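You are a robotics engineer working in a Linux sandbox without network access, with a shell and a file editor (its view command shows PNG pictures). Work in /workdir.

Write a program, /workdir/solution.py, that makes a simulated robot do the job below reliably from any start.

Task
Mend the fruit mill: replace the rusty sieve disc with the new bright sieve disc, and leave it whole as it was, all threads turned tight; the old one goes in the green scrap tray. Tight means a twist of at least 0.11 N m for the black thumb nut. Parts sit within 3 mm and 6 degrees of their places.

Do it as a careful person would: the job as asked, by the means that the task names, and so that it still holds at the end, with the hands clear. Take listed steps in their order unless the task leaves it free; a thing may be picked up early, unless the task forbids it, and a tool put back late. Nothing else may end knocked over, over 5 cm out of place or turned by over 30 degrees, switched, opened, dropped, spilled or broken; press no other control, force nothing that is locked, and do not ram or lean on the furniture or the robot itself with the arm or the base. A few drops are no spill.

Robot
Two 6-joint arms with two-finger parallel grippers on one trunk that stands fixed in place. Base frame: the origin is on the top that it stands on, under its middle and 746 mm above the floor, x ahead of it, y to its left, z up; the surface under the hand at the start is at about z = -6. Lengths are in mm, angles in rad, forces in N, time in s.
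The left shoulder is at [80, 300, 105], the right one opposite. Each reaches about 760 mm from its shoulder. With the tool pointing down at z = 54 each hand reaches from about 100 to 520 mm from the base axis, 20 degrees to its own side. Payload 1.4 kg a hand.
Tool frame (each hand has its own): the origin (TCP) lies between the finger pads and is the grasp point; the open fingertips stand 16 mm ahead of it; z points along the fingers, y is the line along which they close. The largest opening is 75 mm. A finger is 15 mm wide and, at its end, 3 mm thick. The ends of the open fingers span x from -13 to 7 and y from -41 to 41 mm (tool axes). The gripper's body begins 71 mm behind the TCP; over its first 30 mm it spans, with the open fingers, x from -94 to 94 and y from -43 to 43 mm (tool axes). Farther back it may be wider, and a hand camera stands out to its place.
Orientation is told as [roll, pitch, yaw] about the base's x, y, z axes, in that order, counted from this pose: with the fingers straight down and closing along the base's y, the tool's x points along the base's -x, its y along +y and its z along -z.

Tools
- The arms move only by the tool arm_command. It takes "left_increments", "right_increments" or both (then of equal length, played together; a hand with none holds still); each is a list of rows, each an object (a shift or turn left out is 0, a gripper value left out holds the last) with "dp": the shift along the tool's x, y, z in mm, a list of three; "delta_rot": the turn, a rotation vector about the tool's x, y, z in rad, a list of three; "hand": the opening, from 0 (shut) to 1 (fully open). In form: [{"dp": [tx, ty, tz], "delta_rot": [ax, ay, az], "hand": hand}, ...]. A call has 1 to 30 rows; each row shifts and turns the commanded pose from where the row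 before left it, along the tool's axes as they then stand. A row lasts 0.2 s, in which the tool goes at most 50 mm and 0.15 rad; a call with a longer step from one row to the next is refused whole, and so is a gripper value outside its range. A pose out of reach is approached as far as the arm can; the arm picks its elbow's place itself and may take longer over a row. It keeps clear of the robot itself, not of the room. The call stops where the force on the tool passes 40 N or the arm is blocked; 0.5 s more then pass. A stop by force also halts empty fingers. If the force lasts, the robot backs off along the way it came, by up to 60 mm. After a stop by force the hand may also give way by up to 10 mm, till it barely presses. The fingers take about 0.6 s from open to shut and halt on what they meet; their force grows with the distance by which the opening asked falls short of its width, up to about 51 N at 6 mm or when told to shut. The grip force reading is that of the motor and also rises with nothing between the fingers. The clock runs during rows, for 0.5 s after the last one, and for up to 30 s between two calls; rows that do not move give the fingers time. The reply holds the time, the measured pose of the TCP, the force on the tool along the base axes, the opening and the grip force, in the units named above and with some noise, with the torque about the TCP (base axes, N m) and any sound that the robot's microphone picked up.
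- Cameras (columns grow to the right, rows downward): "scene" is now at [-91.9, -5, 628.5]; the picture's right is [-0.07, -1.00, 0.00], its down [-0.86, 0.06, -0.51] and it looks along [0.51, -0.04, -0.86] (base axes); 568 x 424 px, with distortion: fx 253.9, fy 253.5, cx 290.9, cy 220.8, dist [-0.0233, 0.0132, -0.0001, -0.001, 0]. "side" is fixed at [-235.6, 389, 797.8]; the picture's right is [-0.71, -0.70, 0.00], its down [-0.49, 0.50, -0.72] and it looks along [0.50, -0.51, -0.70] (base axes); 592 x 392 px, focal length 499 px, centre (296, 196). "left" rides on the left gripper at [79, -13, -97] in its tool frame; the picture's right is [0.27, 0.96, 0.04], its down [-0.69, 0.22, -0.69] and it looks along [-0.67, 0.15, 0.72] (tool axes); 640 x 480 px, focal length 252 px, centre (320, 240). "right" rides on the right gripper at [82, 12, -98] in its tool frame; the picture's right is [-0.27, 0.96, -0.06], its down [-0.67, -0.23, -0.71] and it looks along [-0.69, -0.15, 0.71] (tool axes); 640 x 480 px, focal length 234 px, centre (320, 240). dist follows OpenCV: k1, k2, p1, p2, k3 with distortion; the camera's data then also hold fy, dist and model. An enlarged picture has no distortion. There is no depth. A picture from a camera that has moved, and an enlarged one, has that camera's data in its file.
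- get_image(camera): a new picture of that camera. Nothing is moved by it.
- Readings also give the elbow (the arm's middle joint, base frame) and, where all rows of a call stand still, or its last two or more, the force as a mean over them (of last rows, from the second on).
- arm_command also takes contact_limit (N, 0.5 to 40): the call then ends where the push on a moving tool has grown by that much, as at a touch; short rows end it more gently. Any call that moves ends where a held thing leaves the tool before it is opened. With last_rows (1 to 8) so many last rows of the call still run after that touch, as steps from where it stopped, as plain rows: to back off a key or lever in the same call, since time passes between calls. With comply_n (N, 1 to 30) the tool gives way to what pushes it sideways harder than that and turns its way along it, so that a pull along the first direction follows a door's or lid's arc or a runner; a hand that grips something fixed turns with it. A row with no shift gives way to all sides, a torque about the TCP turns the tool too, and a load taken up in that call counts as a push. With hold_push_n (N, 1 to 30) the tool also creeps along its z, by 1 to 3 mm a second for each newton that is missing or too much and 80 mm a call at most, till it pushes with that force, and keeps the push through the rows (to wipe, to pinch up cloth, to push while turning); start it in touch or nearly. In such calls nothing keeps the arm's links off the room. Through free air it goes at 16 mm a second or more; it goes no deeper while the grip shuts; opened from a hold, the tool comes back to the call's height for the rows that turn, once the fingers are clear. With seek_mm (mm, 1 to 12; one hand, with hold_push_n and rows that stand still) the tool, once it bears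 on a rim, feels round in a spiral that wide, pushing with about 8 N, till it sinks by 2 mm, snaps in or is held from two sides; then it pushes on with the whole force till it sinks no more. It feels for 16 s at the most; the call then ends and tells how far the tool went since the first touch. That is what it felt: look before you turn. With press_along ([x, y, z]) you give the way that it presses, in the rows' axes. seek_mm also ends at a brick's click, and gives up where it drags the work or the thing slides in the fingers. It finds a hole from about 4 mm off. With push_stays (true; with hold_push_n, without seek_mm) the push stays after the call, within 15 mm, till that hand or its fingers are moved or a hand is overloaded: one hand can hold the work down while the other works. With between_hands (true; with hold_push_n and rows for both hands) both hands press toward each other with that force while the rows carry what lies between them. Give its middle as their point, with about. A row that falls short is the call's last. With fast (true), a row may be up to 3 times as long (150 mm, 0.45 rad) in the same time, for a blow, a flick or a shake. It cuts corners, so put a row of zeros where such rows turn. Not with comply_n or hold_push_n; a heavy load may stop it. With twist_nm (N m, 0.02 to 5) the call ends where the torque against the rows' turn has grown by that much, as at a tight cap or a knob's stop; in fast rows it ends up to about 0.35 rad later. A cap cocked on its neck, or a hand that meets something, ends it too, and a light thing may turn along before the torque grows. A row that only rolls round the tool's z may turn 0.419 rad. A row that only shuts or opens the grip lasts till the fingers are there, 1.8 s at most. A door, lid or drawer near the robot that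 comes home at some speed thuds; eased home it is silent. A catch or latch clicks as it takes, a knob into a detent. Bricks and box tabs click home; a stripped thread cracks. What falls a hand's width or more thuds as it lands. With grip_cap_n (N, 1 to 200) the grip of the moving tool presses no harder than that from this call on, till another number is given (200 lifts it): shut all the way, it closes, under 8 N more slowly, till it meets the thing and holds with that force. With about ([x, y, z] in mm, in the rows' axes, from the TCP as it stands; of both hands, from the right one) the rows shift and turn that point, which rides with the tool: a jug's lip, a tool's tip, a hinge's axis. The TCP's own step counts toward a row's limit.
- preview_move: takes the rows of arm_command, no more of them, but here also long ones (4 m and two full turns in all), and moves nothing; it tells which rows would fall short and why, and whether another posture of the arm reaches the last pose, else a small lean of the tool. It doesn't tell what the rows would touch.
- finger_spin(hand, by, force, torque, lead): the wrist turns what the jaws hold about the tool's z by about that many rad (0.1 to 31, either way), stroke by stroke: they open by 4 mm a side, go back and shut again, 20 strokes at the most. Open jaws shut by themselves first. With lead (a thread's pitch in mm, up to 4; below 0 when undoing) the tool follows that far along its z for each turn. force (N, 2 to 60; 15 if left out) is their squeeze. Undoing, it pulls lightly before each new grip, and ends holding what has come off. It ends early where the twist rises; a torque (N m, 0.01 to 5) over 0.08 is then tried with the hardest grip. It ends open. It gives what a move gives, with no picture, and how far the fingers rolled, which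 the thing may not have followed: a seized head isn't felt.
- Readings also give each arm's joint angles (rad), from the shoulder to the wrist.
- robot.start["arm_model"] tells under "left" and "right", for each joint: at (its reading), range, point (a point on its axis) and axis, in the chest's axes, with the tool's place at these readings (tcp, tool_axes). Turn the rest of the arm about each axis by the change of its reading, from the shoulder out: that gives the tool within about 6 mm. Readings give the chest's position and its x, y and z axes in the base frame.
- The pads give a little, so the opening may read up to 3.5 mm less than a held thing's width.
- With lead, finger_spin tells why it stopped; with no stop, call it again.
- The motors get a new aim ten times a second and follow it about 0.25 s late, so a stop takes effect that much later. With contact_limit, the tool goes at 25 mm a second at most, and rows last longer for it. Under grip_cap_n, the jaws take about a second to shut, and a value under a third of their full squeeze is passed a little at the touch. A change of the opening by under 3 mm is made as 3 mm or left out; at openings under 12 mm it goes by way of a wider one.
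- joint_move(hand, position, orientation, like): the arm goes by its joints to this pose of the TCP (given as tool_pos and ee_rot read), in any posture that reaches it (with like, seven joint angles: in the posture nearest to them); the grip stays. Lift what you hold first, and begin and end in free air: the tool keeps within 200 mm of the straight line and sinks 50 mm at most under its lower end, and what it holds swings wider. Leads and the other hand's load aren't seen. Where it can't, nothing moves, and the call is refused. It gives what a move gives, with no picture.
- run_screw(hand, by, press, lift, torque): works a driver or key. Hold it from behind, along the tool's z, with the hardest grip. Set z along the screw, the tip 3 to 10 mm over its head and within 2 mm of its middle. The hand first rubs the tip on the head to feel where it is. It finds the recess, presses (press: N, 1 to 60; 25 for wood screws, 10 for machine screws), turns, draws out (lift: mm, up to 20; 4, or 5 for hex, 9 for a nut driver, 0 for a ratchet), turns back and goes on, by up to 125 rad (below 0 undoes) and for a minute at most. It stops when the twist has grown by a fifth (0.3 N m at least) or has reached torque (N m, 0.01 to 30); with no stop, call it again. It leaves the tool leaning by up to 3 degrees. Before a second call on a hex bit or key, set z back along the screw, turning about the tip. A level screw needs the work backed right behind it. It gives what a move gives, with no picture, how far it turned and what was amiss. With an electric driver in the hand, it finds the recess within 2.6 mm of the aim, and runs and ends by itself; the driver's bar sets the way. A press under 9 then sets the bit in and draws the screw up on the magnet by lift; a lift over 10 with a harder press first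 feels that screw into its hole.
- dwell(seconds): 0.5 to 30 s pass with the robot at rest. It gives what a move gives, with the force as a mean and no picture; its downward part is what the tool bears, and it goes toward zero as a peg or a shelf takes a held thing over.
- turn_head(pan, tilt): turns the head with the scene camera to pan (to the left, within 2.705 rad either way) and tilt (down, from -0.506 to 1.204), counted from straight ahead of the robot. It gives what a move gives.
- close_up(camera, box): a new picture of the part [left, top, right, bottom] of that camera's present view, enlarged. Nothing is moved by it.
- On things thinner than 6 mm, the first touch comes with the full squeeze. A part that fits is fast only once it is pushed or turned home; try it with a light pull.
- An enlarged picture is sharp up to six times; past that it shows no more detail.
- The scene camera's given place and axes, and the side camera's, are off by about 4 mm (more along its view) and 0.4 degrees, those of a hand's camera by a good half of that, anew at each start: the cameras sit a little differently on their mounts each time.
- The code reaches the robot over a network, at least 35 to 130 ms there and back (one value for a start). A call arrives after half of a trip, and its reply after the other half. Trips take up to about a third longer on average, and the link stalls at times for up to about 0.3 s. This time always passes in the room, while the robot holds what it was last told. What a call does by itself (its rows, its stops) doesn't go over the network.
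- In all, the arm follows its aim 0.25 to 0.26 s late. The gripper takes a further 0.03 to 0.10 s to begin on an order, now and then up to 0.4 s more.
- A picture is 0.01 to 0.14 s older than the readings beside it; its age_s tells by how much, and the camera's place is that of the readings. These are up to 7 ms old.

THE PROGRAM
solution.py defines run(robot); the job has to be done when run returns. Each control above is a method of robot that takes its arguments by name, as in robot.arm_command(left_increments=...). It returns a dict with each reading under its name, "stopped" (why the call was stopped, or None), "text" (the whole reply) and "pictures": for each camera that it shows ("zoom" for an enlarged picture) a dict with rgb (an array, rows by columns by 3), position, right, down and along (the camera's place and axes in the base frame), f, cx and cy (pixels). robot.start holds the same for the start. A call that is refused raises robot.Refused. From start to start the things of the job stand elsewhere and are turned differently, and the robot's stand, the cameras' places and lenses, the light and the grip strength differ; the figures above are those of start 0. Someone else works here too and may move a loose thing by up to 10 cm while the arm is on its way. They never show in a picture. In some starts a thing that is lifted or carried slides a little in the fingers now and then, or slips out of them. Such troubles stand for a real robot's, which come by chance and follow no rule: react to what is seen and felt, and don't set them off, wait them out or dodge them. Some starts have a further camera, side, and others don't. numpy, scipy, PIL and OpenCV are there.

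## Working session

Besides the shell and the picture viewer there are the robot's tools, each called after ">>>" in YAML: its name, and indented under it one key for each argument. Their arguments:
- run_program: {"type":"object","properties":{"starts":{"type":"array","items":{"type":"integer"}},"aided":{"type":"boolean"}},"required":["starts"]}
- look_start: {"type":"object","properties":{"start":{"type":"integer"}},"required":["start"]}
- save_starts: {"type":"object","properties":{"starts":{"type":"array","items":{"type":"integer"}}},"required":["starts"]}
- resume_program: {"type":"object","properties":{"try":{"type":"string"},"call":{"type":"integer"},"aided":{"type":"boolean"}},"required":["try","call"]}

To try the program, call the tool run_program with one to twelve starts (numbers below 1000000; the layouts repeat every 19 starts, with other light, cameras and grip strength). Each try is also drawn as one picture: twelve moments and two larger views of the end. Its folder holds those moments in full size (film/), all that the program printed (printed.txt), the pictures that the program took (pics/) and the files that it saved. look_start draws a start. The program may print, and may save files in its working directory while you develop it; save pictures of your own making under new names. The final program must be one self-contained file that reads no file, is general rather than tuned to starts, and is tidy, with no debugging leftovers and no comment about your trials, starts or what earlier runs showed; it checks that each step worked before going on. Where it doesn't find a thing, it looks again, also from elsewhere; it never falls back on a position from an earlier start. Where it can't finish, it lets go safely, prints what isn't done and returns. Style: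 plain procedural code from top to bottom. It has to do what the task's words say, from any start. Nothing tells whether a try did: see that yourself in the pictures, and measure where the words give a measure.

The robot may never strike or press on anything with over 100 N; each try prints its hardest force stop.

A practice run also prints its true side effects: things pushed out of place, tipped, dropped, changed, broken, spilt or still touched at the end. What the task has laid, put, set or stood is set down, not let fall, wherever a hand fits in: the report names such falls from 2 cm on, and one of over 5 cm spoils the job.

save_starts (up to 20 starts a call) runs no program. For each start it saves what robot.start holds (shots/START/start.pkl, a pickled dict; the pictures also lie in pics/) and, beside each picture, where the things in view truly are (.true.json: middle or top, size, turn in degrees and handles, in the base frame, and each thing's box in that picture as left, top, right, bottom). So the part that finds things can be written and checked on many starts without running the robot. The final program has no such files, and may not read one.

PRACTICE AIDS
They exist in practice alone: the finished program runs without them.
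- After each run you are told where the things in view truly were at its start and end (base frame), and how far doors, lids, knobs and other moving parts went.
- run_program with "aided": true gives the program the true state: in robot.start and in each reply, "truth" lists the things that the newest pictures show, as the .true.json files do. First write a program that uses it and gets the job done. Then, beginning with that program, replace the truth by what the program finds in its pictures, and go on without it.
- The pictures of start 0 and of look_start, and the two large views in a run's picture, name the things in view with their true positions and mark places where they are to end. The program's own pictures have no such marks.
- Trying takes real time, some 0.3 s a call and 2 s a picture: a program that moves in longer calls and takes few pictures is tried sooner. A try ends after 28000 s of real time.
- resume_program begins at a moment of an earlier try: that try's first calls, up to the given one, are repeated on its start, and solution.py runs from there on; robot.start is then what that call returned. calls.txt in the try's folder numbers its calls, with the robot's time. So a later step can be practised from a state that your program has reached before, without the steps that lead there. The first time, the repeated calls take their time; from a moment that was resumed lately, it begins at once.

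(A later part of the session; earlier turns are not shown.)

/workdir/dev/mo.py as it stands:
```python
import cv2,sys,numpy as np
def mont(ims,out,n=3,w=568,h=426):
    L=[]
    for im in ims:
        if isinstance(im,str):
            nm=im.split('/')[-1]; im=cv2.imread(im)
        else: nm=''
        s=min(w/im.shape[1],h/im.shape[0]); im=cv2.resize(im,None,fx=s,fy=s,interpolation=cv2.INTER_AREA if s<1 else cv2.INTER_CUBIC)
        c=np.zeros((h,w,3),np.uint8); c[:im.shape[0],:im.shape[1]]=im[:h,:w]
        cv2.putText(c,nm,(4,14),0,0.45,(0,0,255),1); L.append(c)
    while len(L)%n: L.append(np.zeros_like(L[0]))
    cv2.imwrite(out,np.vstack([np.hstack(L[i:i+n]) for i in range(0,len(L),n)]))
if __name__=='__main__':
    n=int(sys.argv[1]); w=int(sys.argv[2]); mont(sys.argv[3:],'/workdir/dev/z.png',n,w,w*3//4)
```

```bash
cd /workdir; cat runs/009*/out.txt
```

```text
true [243.0, 7.0, 117.0] -4.0
fingers [-1.69  3.28  2.35] 0.8604651162790697
survey left 0.17 182
survey left 0.22 120
survey left 0.17 135
survey left 0.22 122
survey left 0.48 109
survey left 0.33 116
survey left 0.43 125
fingers [-4.09  0.36  4.14] 0.9069767441860465
survey right 0.17 216
survey right 0.22 185
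survey right 0.2 209
survey right 0.22 172
survey right 0.48 163
survey right 0.33 173
survey right 0.48 176
calibrated [248.32  11.5   -8.36] [(array([-2.29,  0.71,  0.02,  2.43,  0.47,  1.67]), array([ 5.51, -3.67, -1.88])), (array([ 1.67, -0.15, -0.12, -3.15, -0.56,  0.39]), array([ 7.97,  0.11, -2.76]))] 0.51 2.66
lean 0.2
rim [-0.86  0.55  0.73] [0. 0. 1.]
0 at t83.8 p[248.28  13.8  119.48] lag[ -2 -10   0  -1  -3  -4] F[-0.3, 0.2, -1.9] T[-0.01, -0.02, -0.01] w46.0 g0.0
  shut t85.7 p[248.1   13.79 119.48] lag[-2 -9  0 -1 -3 -2] F[-0.7, 2.2, -0.5] T[0.0, 0.01, -0.01] w26.5 g26.1
  turned t90.5 p[244.52  10.44 119.68] lag[ -4 -11  -6   9   4   8] F[-0.4, 0.4, -1.0] T[-0.07, 0.01, -0.07] w26.5 g26.3
  pulled t92.0 p[244.92  10.42 120.08] lag[ -2 -28 -18   2   1   6] F[0.7, -0.8, 0.0] T[-0.07, 0.03, -0.05] w26.5 g25.8 [('nut', [243.0, 7.0, 117.0], 22.0, 0), ('steel', [261.0, 45.0, 59.0], -116.0, 0), ('crank', [237.0, -5.0, 84.0], -116.0, 1)]
1 at t102.7 p[248.78  13.76 122.56] lag[ 0 -7  1 -1 -2 -5] F[0.8, -0.7, 0.0] T[0.05, 0.01, 0.02] w45.5 g0.1
  shut t104.6 p[248.48  13.96 122.46] lag[ 0 -6 -2  0 -2 -5] F[0.5, -0.4, 1.2] T[0.02, 0.01, 0.0] w27.0 g26.2
  turned t109.4 p[244.33  10.39 123.26] lag[-2 -8  0  4  8 11] F[-1.2, 2.4, -0.7] T[-0.28, 0.05, -0.07] w27.0 g25.5
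  pulled t110.9 p[244.81  10.66 123.55] lag[  1 -23 -14  -2   5   8] F[-1.4, 3.9, -1.4] T[-0.3, 0.01, -0.02] w27.0 g26.1 [('nut', [243.0, 7.0, 118.0], 158.0, 0), ('steel', [261.0, 45.0, 59.0], -116.0, 0), ('crank', [237.0, -5.0, 84.0], -116.0, 1)]
2 at t121.6 p[248.57  13.02 125.3 ] lag[-2 -5  6 -3 -3 -4] F[-1.2, 2.4, -1.5] T[0.02, -0.01, 0.0] w46.0 g0.0
  shut t123.5 p[248.41  13.72 125.24] lag[-1 -5  5 -6 -3 -6] F[-1.1, 1.0, 0.3] T[0.03, 0.02, -0.01] w26.2 g25.7
  turned t128.3 p[244.25  10.57 125.35] lag[-4 -7  8 -4  4 10] F[-1.0, 1.7, 0.7] T[-0.05, 0.03, -0.09] w26.2 g25.0
  pulled t129.8 p[244.56  10.46 125.83] lag[ -3 -23  -4 -10   0   8] F[-0.5, 0.5, -2.0] T[0.04, 0.1, -0.06] w26.2 g25.2 [('nut', [243.0, 7.0, 118.0], -66.0, 0), ('steel', [261.0, 45.0, 59.0], -116.0, 0), ('crank', [237.0, -5.0, 84.0], -116.0, 1)]
3 at t140.5 p[248.99  13.86 123.6 ] lag[  0 -10   4  -4  -3  -4] F[-1.6, 2.5, -2.0] T[-0.02, -0.02, 0.02] w46.2 g0.1
  shut t142.4 p[248.19  13.84 123.44] lag[ -1 -11   5  -6  -3  -6] F[-0.6, 2.2, 0.3] T[0.0, 0.04, -0.01] w27.0 g25.8
  turned t147.2 p[243.96   9.97 123.88] lag[ -3 -11   2   3   8  10] F[-0.7, 2.5, 0.6] T[-0.28, 0.05, -0.1] w27.0 g25.8
  pulled t148.7 p[244.36  10.25 124.15] lag[ -2 -26 -12  -3   2   3] F[0.6, -1.1, 0.1] T[-0.23, 0.06, -0.04] w27.0 g25.4 [('nut', [243.0, 7.0, 119.0], 71.0, 0), ('steel', [261.0, 45.0, 59.0], -116.0, 0), ('crank', [237.0, -5.0, 84.0], -116.0, 1)]
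4 at t159.5 p[248.66  12.82 125.79] lag[-1 -8  6 -2 -2 -5] F[0.3, -1.4, 0.5] T[0.02, 0.0, 0.03] w46.0 g0.1
  shut t161.3 p[248.03  13.4  125.64] lag[-1 -8  6 -5 -1 -6] F[0.4, -0.5, 1.8] T[0.06, 0.05, 0.05] w26.5 g26.1
  turned t166.2 p[244.76  10.39 126.06] lag[ -3 -12  10  -2   4  12] F[-1.1, 2.5, 0.0] T[-0.11, 0.06, -0.09] w26.5 g25.3
  pulled t167.6 p[244.79  10.16 126.53] lag[ -3 -27  -4  -8  -2   5] F[0.1, 0.4, -1.8] T[-0.15, 0.03, -0.02] w26.5 g25.2 [('nut', [243.0, 7.0, 119.0], -153.0, 0), ('steel', [261.0, 45.0, 59.0], -116.0, 0), ('crank', [237.0, -5.0, 84.0], -116.0, 1)]
5 at t178.4 p[248.19  12.89 127.13] lag[-3 -9 11 -7 -3 -5] F[0.7, -1.1, 1.4] T[0.03, 0.02, 0.0] w46.5 g0.1
  shut t180.2 p[248.16  13.29 127.16] lag[ -2 -10  12  -9  -3  -5] F[0.0, -1.2, 1.0] T[0.07, -0.03, -0.01] w27.0 g26.0
  turned t185.1 p[244.76  10.35 127.25] lag[ -3 -12  13  -5   6   9] F[-1.1, 2.9, -0.2] T[-0.12, 0.08, -0.1] w27.0 g25.9
  pulled t186.5 p[244.79  10.04 127.73] lag[ -3 -27   1 -11   1   7] F[0.6, 1.5, -1.6] T[-0.11, 0.04, -0.05] w27.0 g26.0 [('nut', [243.0, 7.0, 120.0], -16.0, 0), ('steel', [261.0, 45.0, 59.0], -116.0, 0), ('crank', [237.0, -5.0, 84.0], -116.0, 1)]
6 at t200.6 p[248.35  13.33 125.01] lag[ -4 -16  10  -5  -4  -4] F[0.5, -1.5, -0.5] T[0.02, 0.0, 0.0] w46.0 g0.0
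  shut t202.4 p[248.62  13.64 125.01] lag[ -3 -16  10  -4  -4  -5] F[-0.6, -0.7, 0.3] T[-0.03, -0.01, 0.03] w27.0 g25.9
  turned t207.3 p[244.66  10.18 125.29] lag[ -5 -20  10   0   4   9] F[1.6, 0.0, 0.4] T[-0.28, 0.05, -0.09] w26.8 g25.7
  pulled t208.7 p[245.44  10.47 125.77] lag[ -2 -36  -3  -6   1   6] F[0.6, 0.3, -3.9] T[-0.31, -0.01, -0.06] w26.8 g25.2 [('nut', [243.0, 7.0, 120.0], 120.0, 0), ('steel', [261.0, 45.0, 59.0], -116.0, 0), ('crank', [237.0, -5.0, 84.0], -116.0, 1)]
7 at t219.5 p[248.65  13.3  128.06] lag[ -3 -16  16  -9  -3  -4] F[1.6, -1.6, 0.9] T[0.03, -0.03, -0.01] w45.8 g0.1
  shut t221.5 p[248.73  13.6  128.06] lag[ -2 -15  15  -9  -3  -5] F[1.2, -2.1, 0.7] T[0.05, -0.02, 0.0] w26.8 g26.6
  turned t226.4 p[244.84  10.76 128.24] lag[ -4 -16  14  -4   4  13] F[-1.9, 3.3, -0.7] T[-0.04, 0.02, -0.1] w26.5 g26.0
  pulled t227.8 p[244.78  10.43 128.62] lag[ -4 -31   0  -9   0   7] F[-0.7, 0.1, -0.6] T[0.04, 0.05, -0.06] w26.5 g26.0 [('nut', [243.0, 7.0, 121.0], -102.0, 0), ('steel', [261.0, 45.0, 59.0], -116.0, 0), ('crank', [237.0, -5.0, 84.0], -116.0, 1)]
8 at t238.6 p[247.77  13.55 129.95] lag[ -5 -14  19 -14  -4  -6] F[0.5, -0.6, -0.1] T[0.02, -0.03, 0.0] w45.5 g0.0
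  shut t240.4 p[247.71  13.05 129.93] lag[ -6 -14  19 -12  -4  -6] F[0.0, 1.6, -0.4] T[-0.02, 0.05, -0.05] w27.0 g26.2
  turned t245.3 p[244.61  10.32 130.27] lag[ -7 -11  16  -5   2   7] F[0.9, -0.4, 1.6] T[0.21, 0.08, -0.13] w27.0 g26.4
  pulled t246.7 p[244.73  10.1  130.75] lag[ -7 -27   3 -11  -3   3] F[-0.4, 1.4, -2.6] T[0.11, 0.06, -0.04] w27.0 g27.1 [('nut', [243.0, 7.0, 121.0], 35.0, 0), ('steel', [261.0, 44.0, 59.0], -116.0, 0), ('crank', [237.0, -5.0, 84.0], -116.0, 1)]
9 at t257.5 p[249.23  13.42 127.97] lag[ -3 -18  17  -9  -5  -7] F[0.8, -4.0, 2.0] T[0.02, -0.04, 0.0] w46.0 g0.0
  shut t259.3 p[248.81  13.81 128.13] lag[ -3 -21  20 -15  -3  -6] F[-0.1, -0.6, 0.8] T[0.03, -0.05, 0.01] w26.5 g25.9
  turned t264.2 p[244.18  10.32 128.16] lag[ -6 -18  11  -2   4   5] F[-0.7, -0.2, -0.2] T[-0.25, -0.04, -0.08] w26.5 g25.4
  pulled t265.6 p[244.7   10.22 128.94] lag[ -5 -35   1 -10  -1   2] F[2.3, -3.1, -1.3] T[-0.14, -0.03, -0.01] w26.5 g25.6 [('nut', [243.0, 7.0, 121.0], 171.0, 0), ('steel', [261.0, 44.0, 59.0], -116.0, 0), ('crank', [237.0, -5.0, 84.0], -116.0, 1)]
10 at t276.4 p[247.93  12.55 130.23] lag[ -7 -18  20 -11  -5  -8] F[0.3, 0.7, -0.2] T[0.02, -0.01, 0.08] w46.5 g0.0
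  shut t278.4 p[247.61  12.84 130.26] lag[ -7 -18  21 -13  -5  -9] F[1.2, 0.4, 0.6] T[0.0, -0.02, 0.03] w27.0 g26.3
  turned t283.3 p[245.16  10.54 130.25] lag[ -5 -21  21  -7   4  10] F[0.6, 1.0, 0.7] T[-0.01, 0.17, -0.1] w27.0 g26.3
  pulled t284.8 p[245.57  10.53 130.74] lag[ -4 -37   9 -14  -1   6] F[0.9, -1.1, -3.2] T[-0.06, -0.01, -0.03] w27.0 g25.8 [('nut', [243.0, 7.0, 122.0], -52.0, 0), ('steel', [261.0, 44.0, 59.0], -116.0, 0), ('crank', [237.0, -5.0, 84.0], -116.0, 1)]
11 at t295.5 p[247.99  13.37 129.38] lag[ -7 -19  15  -8  -6  -7] F[-0.3, 0.8, -1.2] T[0.0, -0.02, -0.03] w46.0 g0.1
  shut t297.4 p[247.99  13.47 129.28] lag[ -7 -18  14  -8  -6  -7] F[1.1, 0.5, 0.2] T[-0.03, -0.05, -0.04] w26.2 g26.3
  turned t302.2 p[245.01   9.74 129.42] lag[ -8 -21  13   1   1   4] F[-0.8, 0.3, -0.4] T[0.1, 0.17, -0.1] w26.2 g25.6
  pulled t303.7 p[244.95   9.41 130.3 ] lag[ -9 -37   2  -7  -2   1] F[-0.5, -0.7, -3.8] T[-0.03, 0.0, -0.07] w26.2 g25.7 [('nut', [243.0, 6.0, 122.0], 84.0, 0), ('steel', [260.0, 44.0, 59.0], -115.0, 0), ('crank', [237.0, -6.0, 84.0], -115.0, 1)]
12 at t314.5 p[248.2   13.24 131.82] lag[ -8 -16  16  -8  -7  -9] F[1.4, -0.3, -0.3] T[-0.01, -0.01, 0.02] w46.2 g0.0
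  shut t316.5 p[248.34  12.85 131.72] lag[ -9 -18  17  -8  -9  -9] F[-1.3, 2.7, -0.5] T[-0.01, 0.06, 0.0] w27.0 g26.1
  turned t321.4 p[244.45   9.5  131.81] lag[-11 -19  17  -2   2   5] F[0.0, 0.2, -0.5] T[0.21, 0.13, -0.08] w27.0 g26.2
  pulled t322.8 p[244.67   9.39 132.28] lag[-11 -34   3  -8  -4   1] F[-0.8, -0.8, -3.3] T[0.16, 0.1, -0.09] w27.0 g26.0 [('nut', [243.0, 6.0, 123.0], -139.0, 0), ('steel', [260.0, 44.0, 59.0], -115.0, 0), ('crank', [237.0, -6.0, 84.0], -115.0, 1)]
13 at t333.6 p[248.15  13.85 131.27] lag[ -7 -16  12  -6  -6  -9] F[-1.7, 1.9, -1.6] T[0.01, 0.0, 0.06] w46.0 g0.0
  shut t335.4 p[248.58  13.36 131.5 ] lag[ -8 -15  11  -2  -8 -10] F[0.7, -1.5, 0.0] T[0.02, 0.1, 0.02] w26.5 g26.0
  turned t340.3 p[243.78   9.09 131.43] lag[-13 -20  13   0   2   2] F[0.5, 0.0, 1.1] T[-0.03, 0.03, -0.09] w26.5 g25.9
  pulled t341.7 p[244.08   9.07 131.93] lag[-11 -37   1  -7   0   0] F[-1.3, 1.8, -5.8] T[-0.19, 0.02, -0.01] w26.5 g25.9 [('nut', [242.0, 5.0, 123.0], -3.0, 0), ('steel', [260.0, 44.0, 59.0], -115.0, 0), ('crank', [237.0, -6.0, 84.0], -115.0, 1)]
```

```bash
cd /workdir; ls; ls dev runs; wc dev/c1.py dev/c2.py dev/dbg.py dev/e6.py; cat dev/c1.py
```

```text
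dev
out.txt
pics
runs
shots
solution.py
start0
dev:
c1.py
c2.py
dbg.py
e1.py
e2.py
e3.py
e4.py
e5.py
e6.py
env.py
f1.pkl
f1.py
f2.py
f3.pkl
f3.py
f4.py
f5.py
g1.py
g2.py
kin.py
lib0.py
m0.png
m1.png
mo.py
mont.py
tab.py
v0.py
z.png

runs:
002_start1
003_start1
004_start16
005_start1
005_start16
006_start1
006_start16
006_start5
006_start9
007_start16
008_start16
009_start1
  268  1362 10979 dev/c1.py
  245  1500 11805 dev/c2.py
   34   145  1749 dev/dbg.py
   33   101  1783 dev/e6.py
  580  3108 26316 total
import cv2
import numpy as np
from scipy.optimize import least_squares
from scipy.spatial.transform import Rotation

UP = np.array([0.0, 0.0, 1.0])
TOOL_DOWN = np.diag([-1.0, 1.0, -1.0])
JOINTS = [0, 1, 3, 4, 5, 6]
OPENING = 75.0
STIFFNESS = np.array([80.0, 80.0, 80.0, 10.0, 10.0, 10.0])
FRICTION_LAG = np.array([7.0, 17.0, 15.0, 13.0, 10.0, 12.0]) * 1e-3
SHAKE = FRICTION_LAG * [1, 1, -1, 1, 1, 1]

RIM_HEIGHT, RIM_INNER, RIM_OUTER = 101.6, 92.7, 95.85


class Trouble(Exception):
    pass


# ---------------------------------------------------------------- geometry

def turn(vector):
    """Rotation matrix of a rotation vector."""
    return cv2.Rodrigues(np.asarray(vector, float))[0]


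def turn_vector(matrix):
    return Rotation.from_matrix(matrix).as_rotvec()


def squared(matrix):
    """The rotation nearest to a matrix of rounded figures."""
    u, _, v = np.linalg.svd(matrix)
    return u @ v


def wrap(angle):
    return (angle + np.pi) % (2 * np.pi) - np.pi


def heading(vector):
    return np.arctan2(vector[1], vector[0])


def level(angle):
    return np.array([np.cos(angle), np.sin(angle), 0.0])


def apart(a, b):
    """Horizontal distance."""
    return np.hypot(a[0] - b[0], a[1] - b[1])


def aimed(yaw, lean):
    """Tool axes with the jaws level, the camera facing yaw and the fingers leaning that way."""
    return turn(UP * yaw) @ turn([0, -lean, 0]) @ TOOL_DOWN


# ---------------------------------------------------------------- arm model

def make_arm(robot, name):
    start = robot.start
    model = start["arm_model"][name]
    chest = np.array(start["chest position"])
    axes = np.array(model["axis"])[JOINTS]
    arm = dict(robot=robot, name=name,
               at=np.array(model["at"])[JOINTS], limits=np.array(model["range"])[JOINTS],
               points=np.array(model["point"])[JOINTS] + chest, axes=axes / np.linalg.norm(axes, axis=1)[:, None],
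               tcp=np.array(model["tcp"]) + chest, tool=squared(np.array(model["tool_axes"]).T),
               offsets=np.zeros(6), shift=np.zeros(3), tip=np.zeros(3), bias=np.zeros(6), command=None)
    arm["base"] = arm["points"][0] * [1, 1, 0]
    arm["q"] = arm["at"].copy()
    picture = start["pictures"][name]
    arm["eye"] = arm["tool"].T @ (picture["position"] - arm["tcp"])
    arm["eye_axes"] = arm["tool"].T @ camera_axes(picture)
    note_readings(arm, start)
    return arm


def chain(arm, q):
    """Nominal TCP, tool axes and Jacobian at the joint angles q."""
    axes, origin = np.eye(3), np.zeros(3)
    pivots, spins = [], []
    for point, axis, angle in zip(arm["points"], arm["axes"], q - arm["at"]):
        pivots.append(axes @ point + origin)
        spins.append(axes @ axis)
        axes = axes @ turn(axis * angle)
        origin = pivots[-1] - axes @ point
    tcp = axes @ arm["tcp"] + origin
    spins = np.array(spins)
    return tcp, axes @ arm["tool"], np.vstack([np.cross(spins, tcp - np.array(pivots)).T, spins.T])


def chain_angles(arm, position, axes, q):
    """Joint angles near q that give the nominal pose, or None."""
    weights = np.array([1, 1, 1, 200, 200, 200.0])
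    for _ in range(40):
        tcp, tool, jacobian = chain(arm, q)
        error = np.r_[position - tcp, turn_vector(axes @ tool.T)] * weights
        if np.abs(error).max() < 0.01:
            return q
        jacobian = jacobian * weights[:, None]
        step = np.linalg.solve(jacobian.T @ jacobian + 25 * np.eye(6), jacobian.T @ error)
        q = q + step * min(1.0, 0.4 / np.abs(step).max())
    return None


def tool_pose(arm, q=None):
    """Where the fingers truly are at these joint readings."""
    tcp, axes, _ = chain(arm, (arm["q"] if q is None else q) + arm["offsets"])
    return tcp + axes @ (arm["shift"] + arm["tip"]), axes


def angles_for(arm, position, axes, near=None, margin=0.03):
    """Joint readings that truly put the fingers at this pose, or None if it is out of reach."""
    if near is None:
        near = arm["at"].copy()
        near[0] += arm["axes"][0][2] * heading(position - arm["base"])
    q = chain_angles(arm, position - axes @ (arm["shift"] + arm["tip"]), axes, near + arm["offsets"])
    if q is None:
        return None
    q = q - arm["offsets"]
    inside = np.all(q > arm["limits"][:, 0] + margin) and np.all(q < arm["limits"][:, 1] - margin)
    return q if inside else None


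def note_readings(arm, reply):
    name = arm["name"]
    axes = Rotation.from_euler("xyz", reply[name + "_ee_rot"]).as_matrix() @ TOOL_DOWN
    coarse = np.array(reply[name + "_joint angles"])[JOINTS]
    fine = chain_angles(arm, np.array(reply[name + "_tool_pos"]), axes, coarse)
    arm["q"] = coarse if fine is None else fine
    arm["width"] = reply[name + "_gripper_width"]
    arm["reply"] = reply


# ---------------------------------------------------------------- pictures

def camera_axes(picture):
    return squared(np.array([picture["right"], picture["down"], picture["along"]]).T)


def make_view(picture, arm=None):
    """A picture with its pinhole camera; a hand camera is placed by the arm's calibration."""
    view = dict(rgb=picture["rgb"], f=picture["f"], centre=np.array([picture["cx"], picture["cy"]]),
                position=np.array(picture["position"], float), axes=camera_axes(picture))
    if "dist" in picture:
        lens = np.array([[picture["f"], 0, picture["cx"] - 0.5], [0, picture["fy"], picture["cy"] - 0.5], [0, 0, 1]])
        pinhole = lens.copy()
        pinhole[1, 1] = picture["f"]
        view["rgb"] = cv2.undistort(picture["rgb"], lens, np.array(picture["dist"]), None, pinhole)
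    view["image"] = cv2.GaussianBlur(view["rgb"].astype(np.float32), (0, 0), 0.8)
    if arm is not None:
        axes = view["axes"] @ arm["eye_axes"].T
        q = chain_angles(arm, view["position"] - axes @ arm["eye"], axes, arm["q"])
        view["q"] = arm["q"] if q is None else q
        view["position"], view["axes"] = eye_pose(arm, view["q"])
    return view


def eye_pose(arm, q):
    tcp, axes, _ = chain(arm, q + arm["offsets"])
    return tcp + axes @ (arm["eye"] + arm["shift"]), axes @ arm["eye_axes"]


def project(view, points):
    local = (points - view["position"]) @ view["axes"]
    return view["centre"] + view["f"] * local[..., :2] / np.maximum(local[..., 2:], 1.0)


def sight_line(view, pixels):
    flat = (np.asarray(pixels, float) - view["centre"]) / view["f"]
    lines = np.concatenate([flat, np.ones(flat.shape[:-1] + (1,))], -1) @ view["axes"].T
    return lines / np.linalg.norm(lines, axis=-1, keepdims=True)


def on_plane(view, pixels, height):
    lines = sight_line(view, pixels)
    return view["position"] + lines * (height - view["position"][2]) / lines[..., 2:]


def sample(image, pixels):
    maps = (pixels - 0.5).astype(np.float32)
    return cv2.remap(image, maps, None, cv2.INTER_LINEAR, borderMode=cv2.BORDER_REPLICATE)


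def in_picture(view, pixels, border=3):
    height, width = view["image"].shape[:2]
    return np.all((pixels > border) & (pixels < [width - border, height - border]), -1)


# An outline is an array of rows [point, tangent, polarity]. Polarity is +1 where the picture gets
# brighter to the right of the tangent (outward, for a ring seen from above), -1 darker, 0 unknown.

def ring(radius, height, polarity=0, count=120):
    angles = np.arange(count) * 2 * np.pi / count
    cos, sin, one = np.cos(angles), np.sin(angles), np.ones(count)
    return np.c_[radius * cos, radius * sin, height * one, -sin, cos, 0 * one, polarity * one]


def polyline(corners, polarity=0, spacing=2.0):
    rows = []
    for a, b in zip(np.array(corners[:-1], float), np.array(corners[1:], float)):
        length = np.linalg.norm(b - a)
        count = max(2, int(round(length / spacing)))
        rows += [np.r_[a + (b - a) * (k + 0.5) / count, (b - a) / length, polarity] for k in range(count)]
    return np.array(rows)


def drawn(view, outline, position, axes):
    """Pixels of an outline at a pose, and its normals in the picture."""
    points = outline[:, :3] @ axes.T + position
    pixels = project(view, points)
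    along = project(view, points + 0.1 * outline[:, 3:6] @ axes.T) - pixels
    along /= np.maximum(np.linalg.norm(along, axis=1, keepdims=True), 1e-9)
    return pixels, np.c_[-along[:, 1], along[:, 0]]


def find_edges(view, outline, position, axes, reach):
    """The best edge within reach pixels of each outline point: pixel, normal and whether there is one."""
    pixels, normals = drawn(view, outline, position, axes)
    steps = np.arange(-reach - 1, reach + 1.01, 0.5)
    across = pixels[:, None] + normals[:, None] * steps[None, :, None]
    along = np.c_[normals[:, 1], -normals[:, 0]][:, None]
    profile = sum(sample(view["image"], across + k * along) for k in (-2, -1, 0, 1, 2)) / 5
    slope = profile[:, 2:] - profile[:, :-2]
    polarity = outline[:, 6:]
    strength = np.where(polarity == 0, np.linalg.norm(slope, axis=2), np.maximum(polarity * slope.sum(2) / 1.7, 0))
    steps = steps[1:-1]
    best = np.argmax((strength * np.exp(-0.5 * (steps / reach) ** 2))[:, 1:-1], 1) + 1
    before, peak, after = (strength[np.arange(len(best)), best + k] for k in (-1, 0, 1))
    offset = steps[best] + 0.25 * np.clip((before - after) / np.minimum(before - 2 * peak + after, -1e-6), -1, 1)
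    found = in_picture(view, pixels) & (peak > 2.5) & (peak >= before) & (peak >= after)
    return pixels + normals * offset[:, None], normals, found


def fit_outline(views, outline, position, axes, reaches, slack):
    """Move an outline onto the edges in the views. slack is how far each of the pose's six
    figures (mm and rad, in the thing's own axes) may be off. Gives the pose and the matched points."""
    slack = np.array(slack, float)
    change = np.zeros(6)

    def posed(x):
        return position + axes @ (x[:3] * slack[:3]), axes @ turn(x[3:] * slack[3:])

    def misses(x):
        at, turned = posed(x)
        return np.concatenate([((project(view, points @ turned.T + at) - edges) * normals).sum(1)
                               for view, points, edges, normals in matches])

    for reach in reaches:
        matches, seen = [], []
        for view in views:
            lines = outline(view, *posed(change)) if callable(outline) else outline
            edges, normals, found = find_edges(view, lines, *posed(change), reach)
            matches.append((view, lines[found, :3], edges[found], normals[found]))
            seen.append(found)
        scale = reach / 5
        for _ in range(6):
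            miss = misses(change)
            slopes = np.array([misses(change + 1e-3 * unit) - miss for unit in np.eye(6)]).T * 1e3
            weights = 1 / (scale ** 2 + miss ** 2)
            normal = slopes.T @ (slopes * weights[:, None]) + 4 * np.eye(6)
            change = change - np.linalg.solve(normal, slopes.T @ (weights * miss) + 4 * change)
    matched = np.concatenate(seen)
    matched[matched] = np.abs(misses(change)) < 0.4 * reaches[-1]
    return (*posed(change), matched)
```

```bash
cd /workdir; cat dev/c2.py; cat dev/dbg.py; cat dev/env.py; cat dev/e6.py
```

```text
# ---------------------------------------------------------------- motion

def play(arm, commands, width=None, **options):
    """Run the arm through commanded joint angles; width is the opening asked from the first row on."""
    rows, last = [], arm["command"]
    position, axes, _ = chain(arm, last)
    for command in commands:
        command = np.clip(command, arm["limits"][:, 0] + 0.002, arm["limits"][:, 1] - 0.002)
        goal, goal_axes, _ = chain(arm, command)
        parts = int(max(np.linalg.norm(goal - position) / 40, np.linalg.norm(turn_vector(axes.T @ goal_axes)) / 0.145)) + 1
        for k in range(1, parts + 1):
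            to, to_axes, _ = chain(arm, last + (command - last) * k / parts)
            rows.append({"dp": (axes.T @ (to - position)).tolist(), "delta_rot": turn_vector(axes.T @ to_axes).tolist()})
            position, axes = to, to_axes
        last = command
    if width is not None:
        rows[0]["hand"] = float(np.clip(width / OPENING, 0, 1))
    for first in range(0, len(rows), 30):
        reply = arm["robot"].arm_command(**{arm["name"] + "_increments": rows[first:first + 30]}, **options)
        note_readings(arm, reply)
        if reply["stopped"] or "out of reach" in reply["text"]:
            arm["command"] = arm["q"].copy()
            say('STOP', reply["stopped"], [l for l in reply["text"].split('\n') if ':' not in l[:24] or 'reach' in l])
            return False
    arm["command"] = last
    return True


def jump(arm, q):
    """A move through free air that also tells exactly where the command stands."""
    position, axes, _ = chain(arm, q)
    angles = Rotation.from_matrix(axes @ TOOL_DOWN).as_euler("xyz")
    note_readings(arm, arm["robot"].joint_move(hand=arm["name"], position=position.tolist(), orientation=angles.tolist()))
    arm["command"] = q.copy()


def joint_path(arm, poses):
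    path, q = [], arm["q"]
    for position, axes in poses:
        q = angles_for(arm, position, axes, q, margin=-0.02)
        if q is None:
            raise Trouble(f"the {arm['name']} hand cannot reach {np.round(position)}")
        path.append(q)
    return path


def spring_wind(arm, q, force, torque=(0, 0, 0)):
    """How far the command must lead the joints for the fingers to exert this force and torque."""
    jacobian = chain(arm, q)[2]
    return (jacobian[:3].T @ np.asarray(force, float) / 1000 + jacobian[3:].T @ np.asarray(torque, float)) / STIFFNESS


def follow(arm, poses, force=(0, 0, 0), shake=0.0, **options):
    """Pass through true poses, one a row, leading each joint by its friction or shaking it loose."""
    path = joint_path(arm, poses)
    commands = []
    for k, (before, q) in enumerate(zip([arm["q"]] + path, path)):
        if shake:
            lead = shake * SHAKE * (-1) ** k
        else:
            lead = 0.85 * FRICTION_LAG * np.clip((q - before) / 0.001, -1, 1)
        commands.append(q + arm["bias"] + lead + spring_wind(arm, q, force))
    commands.append(commands[-1] - lead)
    return play(arm, commands[:-1] + [commands[-2], commands[-1]], **options)


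def glide(arm, position, axes=None, step=10.0, start=None, **options):
    """Go in a straight line, step mm a row."""
    here, here_axes = start or tool_pose(arm)
    swing = turn_vector((here_axes if axes is None else axes) @ here_axes.T)
    count = int(max(np.linalg.norm(position - here) / step, np.linalg.norm(swing) / 0.1)) + 1
    parts = np.arange(1, count + 1) / count
    return follow(arm, [(here + (position - here) * s, turn(swing * s) @ here_axes) for s in parts], **options)


def shake_down(arm, q, force=(0, 0, 0)):
    """Shake the joints about q, ever more gently, so that friction leaves them close to it."""
    rest = q + arm["bias"] + spring_wind(arm, q, force)
    return play(arm, [rest + SHAKE * size * (-1) ** k for k, size in enumerate(np.linspace(2.2, 0.8, 12))] + [rest])


def settle(arm, position, axes, tolerance=1.0, tries=4):
    """Come to rest at a pose in free air, and learn how far the joints hang below their command."""
    q = joint_path(arm, [(position, axes)])[0]
    for _ in range(tries):
        shake_down(arm, q)
        arm["bias"] = np.clip(arm["bias"] + 0.5 * (q - arm["q"]), -0.03, 0.03)
        miss = tool_pose(arm)[0] - position
        if np.hypot(miss[0], miss[1]) < tolerance and abs(miss[2]) < 2 * tolerance:
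            break


def grip(arm, width, cap=200):
    """Set the opening, or shut with at most cap newtons, and give the opening reached."""
    play(arm, [arm["command"]], width=width, grip_cap_n=cap)
    return arm["width"]


def facing(arm, position):
    return heading(position - arm["base"])


def least_lean(arm, positions, yaw=None, lean=0.0, margin=0.06):
    """The least lean of the fingers, from lean on, with which all these places are in reach."""
    while lean < 1.0:
        if all(angles_for(arm, p, aimed(facing(arm, p) if yaw is None else yaw, lean), margin=margin) is not None
               for p in positions):
            return lean
        lean += 0.025
    raise Trouble(f"the {arm['name']} hand cannot reach {np.round(positions[0])}")


def travel(arm, position, axes):
    """Swing by the joints to a pose; both ends must be clear above the work."""
    q = angles_for(arm, position, axes, margin=0.0)
    if q is None:
        raise Trouble(f"the {arm['name']} hand cannot reach {np.round(position)}")
    start = arm["command"]
    count = int(np.abs(q - start).max() / 0.09) + 2
    eased = 0.5 - 0.5 * np.cos(np.pi * np.arange(1, count + 1) / count)
    return play(arm, [start + (q + arm["bias"] - start) * s for s in eased])


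# ---------------------------------------------------------------- seeing the mill, and calibration

FINGER = np.array([[6.4, 7.1, -12], [6.35, 2.5, 13.8], [5.6, 0, 14.3], [-5.05, 0, 14.2], [-21.6, 0, -5]])
RIM = np.vstack([ring(RIM_INNER, RIM_HEIGHT, 1), ring(RIM_OUTER, RIM_HEIGHT)])


def look(arm, points=None):
    """A picture from the hand, enlarged to the given points."""
    robot, name = arm["robot"], arm["name"]
    if points is None:
        return make_view(robot.get_image(camera=name)["pictures"][name], arm)
    whole = make_view(robot.start["pictures"][name], arm)
    whole["position"], whole["axes"] = eye_pose(arm, arm["q"])
    return make_view(enlarged(robot, name, whole, points), arm)


def enlarged(robot, camera, whole, points):
    size = np.array(whole["image"].shape[1::-1], float)
    pixels = np.clip(project(whole, points), 0, size)
    low, high = pixels.min(0), pixels.max(0)
    half = size / 2 * np.clip(((high - low + 16) / size).max(), 1 / 6, 1)
    middle = np.clip((low + high) / 2, half, size - half)
    box = np.round(np.r_[middle - half, middle + half]).astype(int)
    return robot.close_up(camera=camera, box=box.tolist())["pictures"]["zoom"]


def around(position, radius, heights=(0,)):
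    return np.vstack([ring(radius, height, count=16)[:, :3] + position for height in heights])


def likely_poses(view, outline, position, axes, span, count=4):
    """Poses at which the outline lies on strong edges, from a search over its bearing and distance."""
    shade = cv2.GaussianBlur(np.log(view["image"].mean(2) + 15), (0, 0), 2.5)
    slopes = np.dstack([cv2.Sobel(shade, cv2.CV_32F, 1, 0), cv2.Sobel(shade, cv2.CV_32F, 0, 1)]) * 12
    angles = np.arange(-span, span + 1e-6, 4.0 / view["f"])
    grid = np.stack(np.meshgrid(angles, angles, [0]), -1).reshape(-1, 3)
    swings = Rotation.from_rotvec(grid @ view["axes"].T).as_matrix()
    middle = axes @ outline[:, :3].mean(0) + position - view["position"]
    found = []
    for farther in np.linspace(-0.65 * span, 0.65 * span, 7):
        at = position + middle * farther - view["position"]
        normals = drawn(view, outline, at + view["position"], axes)[1]
        points = np.einsum("kij,nj->kni", swings, outline[:, :3] @ axes.T + at) + view["position"]
        slope = (sample(slopes, project(view, points)) * normals).sum(2)
        scores = np.clip(np.where(outline[:, 6] == 0, np.abs(slope), slope * outline[:, 6]), -1, 3).mean(1)
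        best = scores.argmax()
        found.append((scores[best], swings[best] @ at + view["position"], swings[best] @ axes))
    found.sort(key=lambda entry: -entry[0])
    return [entry[1:] for entry in found[:count]]


def fit_rim(view, foot, span):
    """The mill's foot point and axes from its rim, or None."""
    inner = RIM[:120]
    best = None
    for position, axes in likely_poses(view, inner, foot, np.eye(3), span):
        top = position + axes[:, 2] * RIM_HEIGHT
        flat = RIM - [0, 0, RIM_HEIGHT, 0, 0, 0, 0]
        top, axes, _ = fit_outline([view], flat[:120], top, axes, (12, 8, 6, 4), [20, 20, 20, 0.1, 0.1, 0])
        top, axes, matched = fit_outline([view], flat, top, axes, (3, 2), [20, 20, 20, 0.1, 0.1, 0])
        if best is None or matched.sum() > best[0]:
            best = matched.sum(), top - axes[:, 2] * RIM_HEIGHT, axes
    view['n']=best[0]
    return best[1:] if best[0] >= 80 else None


def find_fingers(arm):
    """Measure where the fingertips stand before the hand's camera."""
    corners = FINGER + [0, arm["width"] / 2, 0]
    outline = np.vstack([polyline(corners, 1, 1.5), polyline(corners[::-1] * [1, -1, 1], 1, 1.5)])
    position, axes = tool_pose(arm)
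    view = look(arm, outline[:, :3] @ axes.T + position + np.array([[[6, 6, 6]], [[-6, -6, -6]]]).reshape(2, 1, 3).repeat(len(outline) // 2 + 1, 1).reshape(-1, 3)[:len(outline)])
    position, axes = tool_pose(arm, view["q"])
    seen, _, matched = fit_outline([view], outline, position, axes, (30, 20, 12, 8, 5, 3), [4, 4, 4, 0.002, 0.002, 0.002])
    if matched.mean() < 0.6:
        return False
    arm["tip"] = arm["tip"] + axes.T @ (seen - position)
    say('fingers', arm['tip'], matched.mean())
    return True


def survey_mill(arm, foot):
    """Sight the rim from several postures: joint readings, and the rim's middle and axis in camera axes."""
    yaw = facing(arm, foot)
    sightings = []
    for back, side, height, roll in [(70, 0, 200, 0), (10, 40, 190, 0.8), (0, 0, 185, 0), (10, -40, 190, -0.8),
                                     (0, 0, 185, 1.2), (0, 0, 230, 0), (0, 0, 185, -1.2)]:
        position = foot - level(yaw) * back + level(yaw + np.pi / 2) * side + UP * height
        try:
            lean = least_lean(arm, [position], yaw + roll, 0.15)
        except Trouble:
            continue
        if lean > 0.7:
            continue
        travel(arm, position, aimed(yaw + roll, lean))
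        view = look(arm, around(foot + UP * RIM_HEIGHT, 115))
        seen = fit_rim(view, foot, 0.14)
        say('survey', arm['name'], round(lean,2), view['n'])
        if seen is not None:
            top = seen[0] + seen[1][:, 2] * RIM_HEIGHT
            sightings.append((view["q"], (top - view["position"]) @ view["axes"], seen[1][:, 2] @ view["axes"]))
    return sightings


def calibrate(arms, sightings, foot):
    """Find each arm's joint offsets and camera shift, and the mill's foot point, that explain the sightings."""
    def misses(x):
        rows = [(x[:3] - foot) / 10]
        for arm, seen, own in zip(arms, sightings, x[3:].reshape(-1, 9)):
            arm["offsets"], arm["shift"] = own[:6], own[6:]
            rows += [own[:6] / [0.03, 0.02, 0.02, 0.06, 0.04, 0.06], own[6:] / 3]
            for q, top, axis in seen:
                position, axes = eye_pose(arm, q)
                rows += [position + axes @ top - x[:3] - UP * RIM_HEIGHT, (axes @ axis)[:2] * 250]
        return np.concatenate(rows)

    x = least_squares(misses, np.r_[foot, np.zeros(9 * len(arms))], loss="soft_l1", f_scale=2.0, x_scale="jac").x
    r = misses(x)
    say('calibrated', x[:3], [(np.degrees(a['offsets']), a['shift']) for a in arms], np.abs(r).mean().round(2), np.abs(r).max().round(2))
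    return x[:3]
import pickle, json, glob, sys
np.set_printoptions(precision=2,suppress=True,linewidth=220)
class Fake:
    def __init__(s,start): s.start=start
def load_start(n): return pickle.load(open(f'/workdir/shots/{n}/start.pkl','rb'))
def true_of(n):
    T={}
    for f in glob.glob(f'/workdir/shots/{n}/pics/*.true.json'):
        for t in json.load(open(f))['things']: T[t['name']]=t
    return T
def overlay(view,items,s=1,gamma=1):
    im=cv2.resize(view['rgb'][:,:,::-1],None,fx=s,fy=s,interpolation=cv2.INTER_CUBIC)
    if gamma!=1: im=(255*(im/255.)**gamma).astype(np.uint8)
    for it in items:
        o,p,R=it[:3]; m=it[3] if len(it)>3 else None
        if callable(o): o=o(view,p,R)
        for k,u in enumerate(drawn(view,o,p,R)[0]):
            if abs(u).max()<5000: cv2.circle(im,(int((u[0]*s-.5)*16),int((u[1]*s-.5)*16)),14,(0,255,0) if m is None or m[k] else (255,0,255),-1,cv2.LINE_AA,4)
    return im
_OUT=[]
def say(*a):
    if not _OUT: _OUT.append(open('out.txt','w') if 'run' in globals() else sys.stdout)
    print(*a,file=_OUT[0],flush=True)
def tr(r,name):
    for t in r['truth']:
        if name in t['name']: return t
def truth(robot,*names):
    r=robot.get_image(camera='scene')
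    return [(n,t['centre'],t['yaw'],t['tilt']) if t else (n,None) for n in names for t in [tr(r,n)]]
def state(arm):
    r=arm['reply'];h=arm['name']
    return f"t{r['time']} p{tool_pose(arm)[0]} lag{np.round((arm['command']-arm['q'])*1000).astype(int)} F{r[h+'_wrist_force']} T{r[h+'_ft_torque']} w{arm['width']} g{r[h+'_grip_force']}"+''.join(' |'+l for l in r['text'].split('\n') if 'sound' in l or 'heard' in l)
def save_state(arms,**k):
    pickle.dump(([{a:b for a,b in arm.items() if a!='robot'} for arm in arms],k),open('state.pkl','wb'))
import sys,glob; sys.path.insert(0,'/workdir/dev')
for _f in sorted(glob.glob('/workdir/dev/c[0-9].py'))+['/workdir/dev/dbg.py']: exec(compile(open(_f).read(),_f,'exec'))
from mo import mont
def park(arm):
    side=1 if arm['name']=='left' else -1
    return arm['base']+level(side*0.25)*250+UP*215, aimed(side*0.25,0.35)
def run(robot):
    arms=[make_arm(robot,h) for h in('left','right')]
    s=robot.start; n=tr(s,'nut')['centre']; z0=tr(s,'steel')['foot_top_z'][0]
    foot=np.array([n[0]+5,n[1]-5,z0+3.])
    say('true',n,z0)
    for a in arms: jump(a,angles_for(a,*park(a)))
    S=[]
    for a in arms:
        find_fingers(a); S.append(survey_mill(a,foot)); travel(a,*park(a))
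    foot=calibrate(arms,S,foot)
    a=min(arms,key=lambda a:apart(a['base'],foot)); yaw=facing(a,foot)
    lean=least_lean(a,[foot+UP*160],yaw,0.2); say('lean',lean)
    def pose(y,z): R=aimed(y,lean); return foot+UP*z-R@[0,0,9],R
    p,R=pose(yaw,160); grip(a,46); travel(a,p+UP*15,aimed(yaw,lean+.1)); glide(a,p,R); settle(a,p,R)
    v=look(a,around(foot+UP*RIM_HEIGHT,100)); f,ax=fit_rim(v,foot,.03); say('rim',f+ax[:,2]*126-UP*126-foot,ax[:,2]); foot=f+ax[:,2]*126-UP*126
    for k in range(14):
        z=121+k*1.0*pitch/2 if k else 121
        if k==0:
            follow(a,[pose(yaw+d,150) for d in np.linspace(0,-1.2,10)]); glide(a,*pose(yaw-1.2,z),step=5)
        else:
            follow(a,[pose(yaw+d,z) for d in np.linspace(1.2,-1.2,19)[1:]])
        settle(a,*pose(yaw-1.2,z),1.5,2); say(k,'at',state(a))
        grip(a,0,25); say('  shut',state(a))
        pitch=2*2.4/np.pi
        follow(a,[pose(yaw+d,z+(d+1.2)/np.pi) for d in np.linspace(-1.2,1.2,19)[1:]]); say('  turned',state(a))
        follow(a,[pose(yaw+1.2,z+.8)]*2,force=UP*4); say('  pulled',state(a), truth(robot,'nut','steel','crank'))
        if tool_pose(a)[0][2]-pose(yaw+1.2,z+.8)[0][2]>5: break
        follow(a,[pose(yaw+1.2,z+.8)]*2)
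        grip(a,46)
    look(a); save_state(arms,foot=foot,lean=lean)
```

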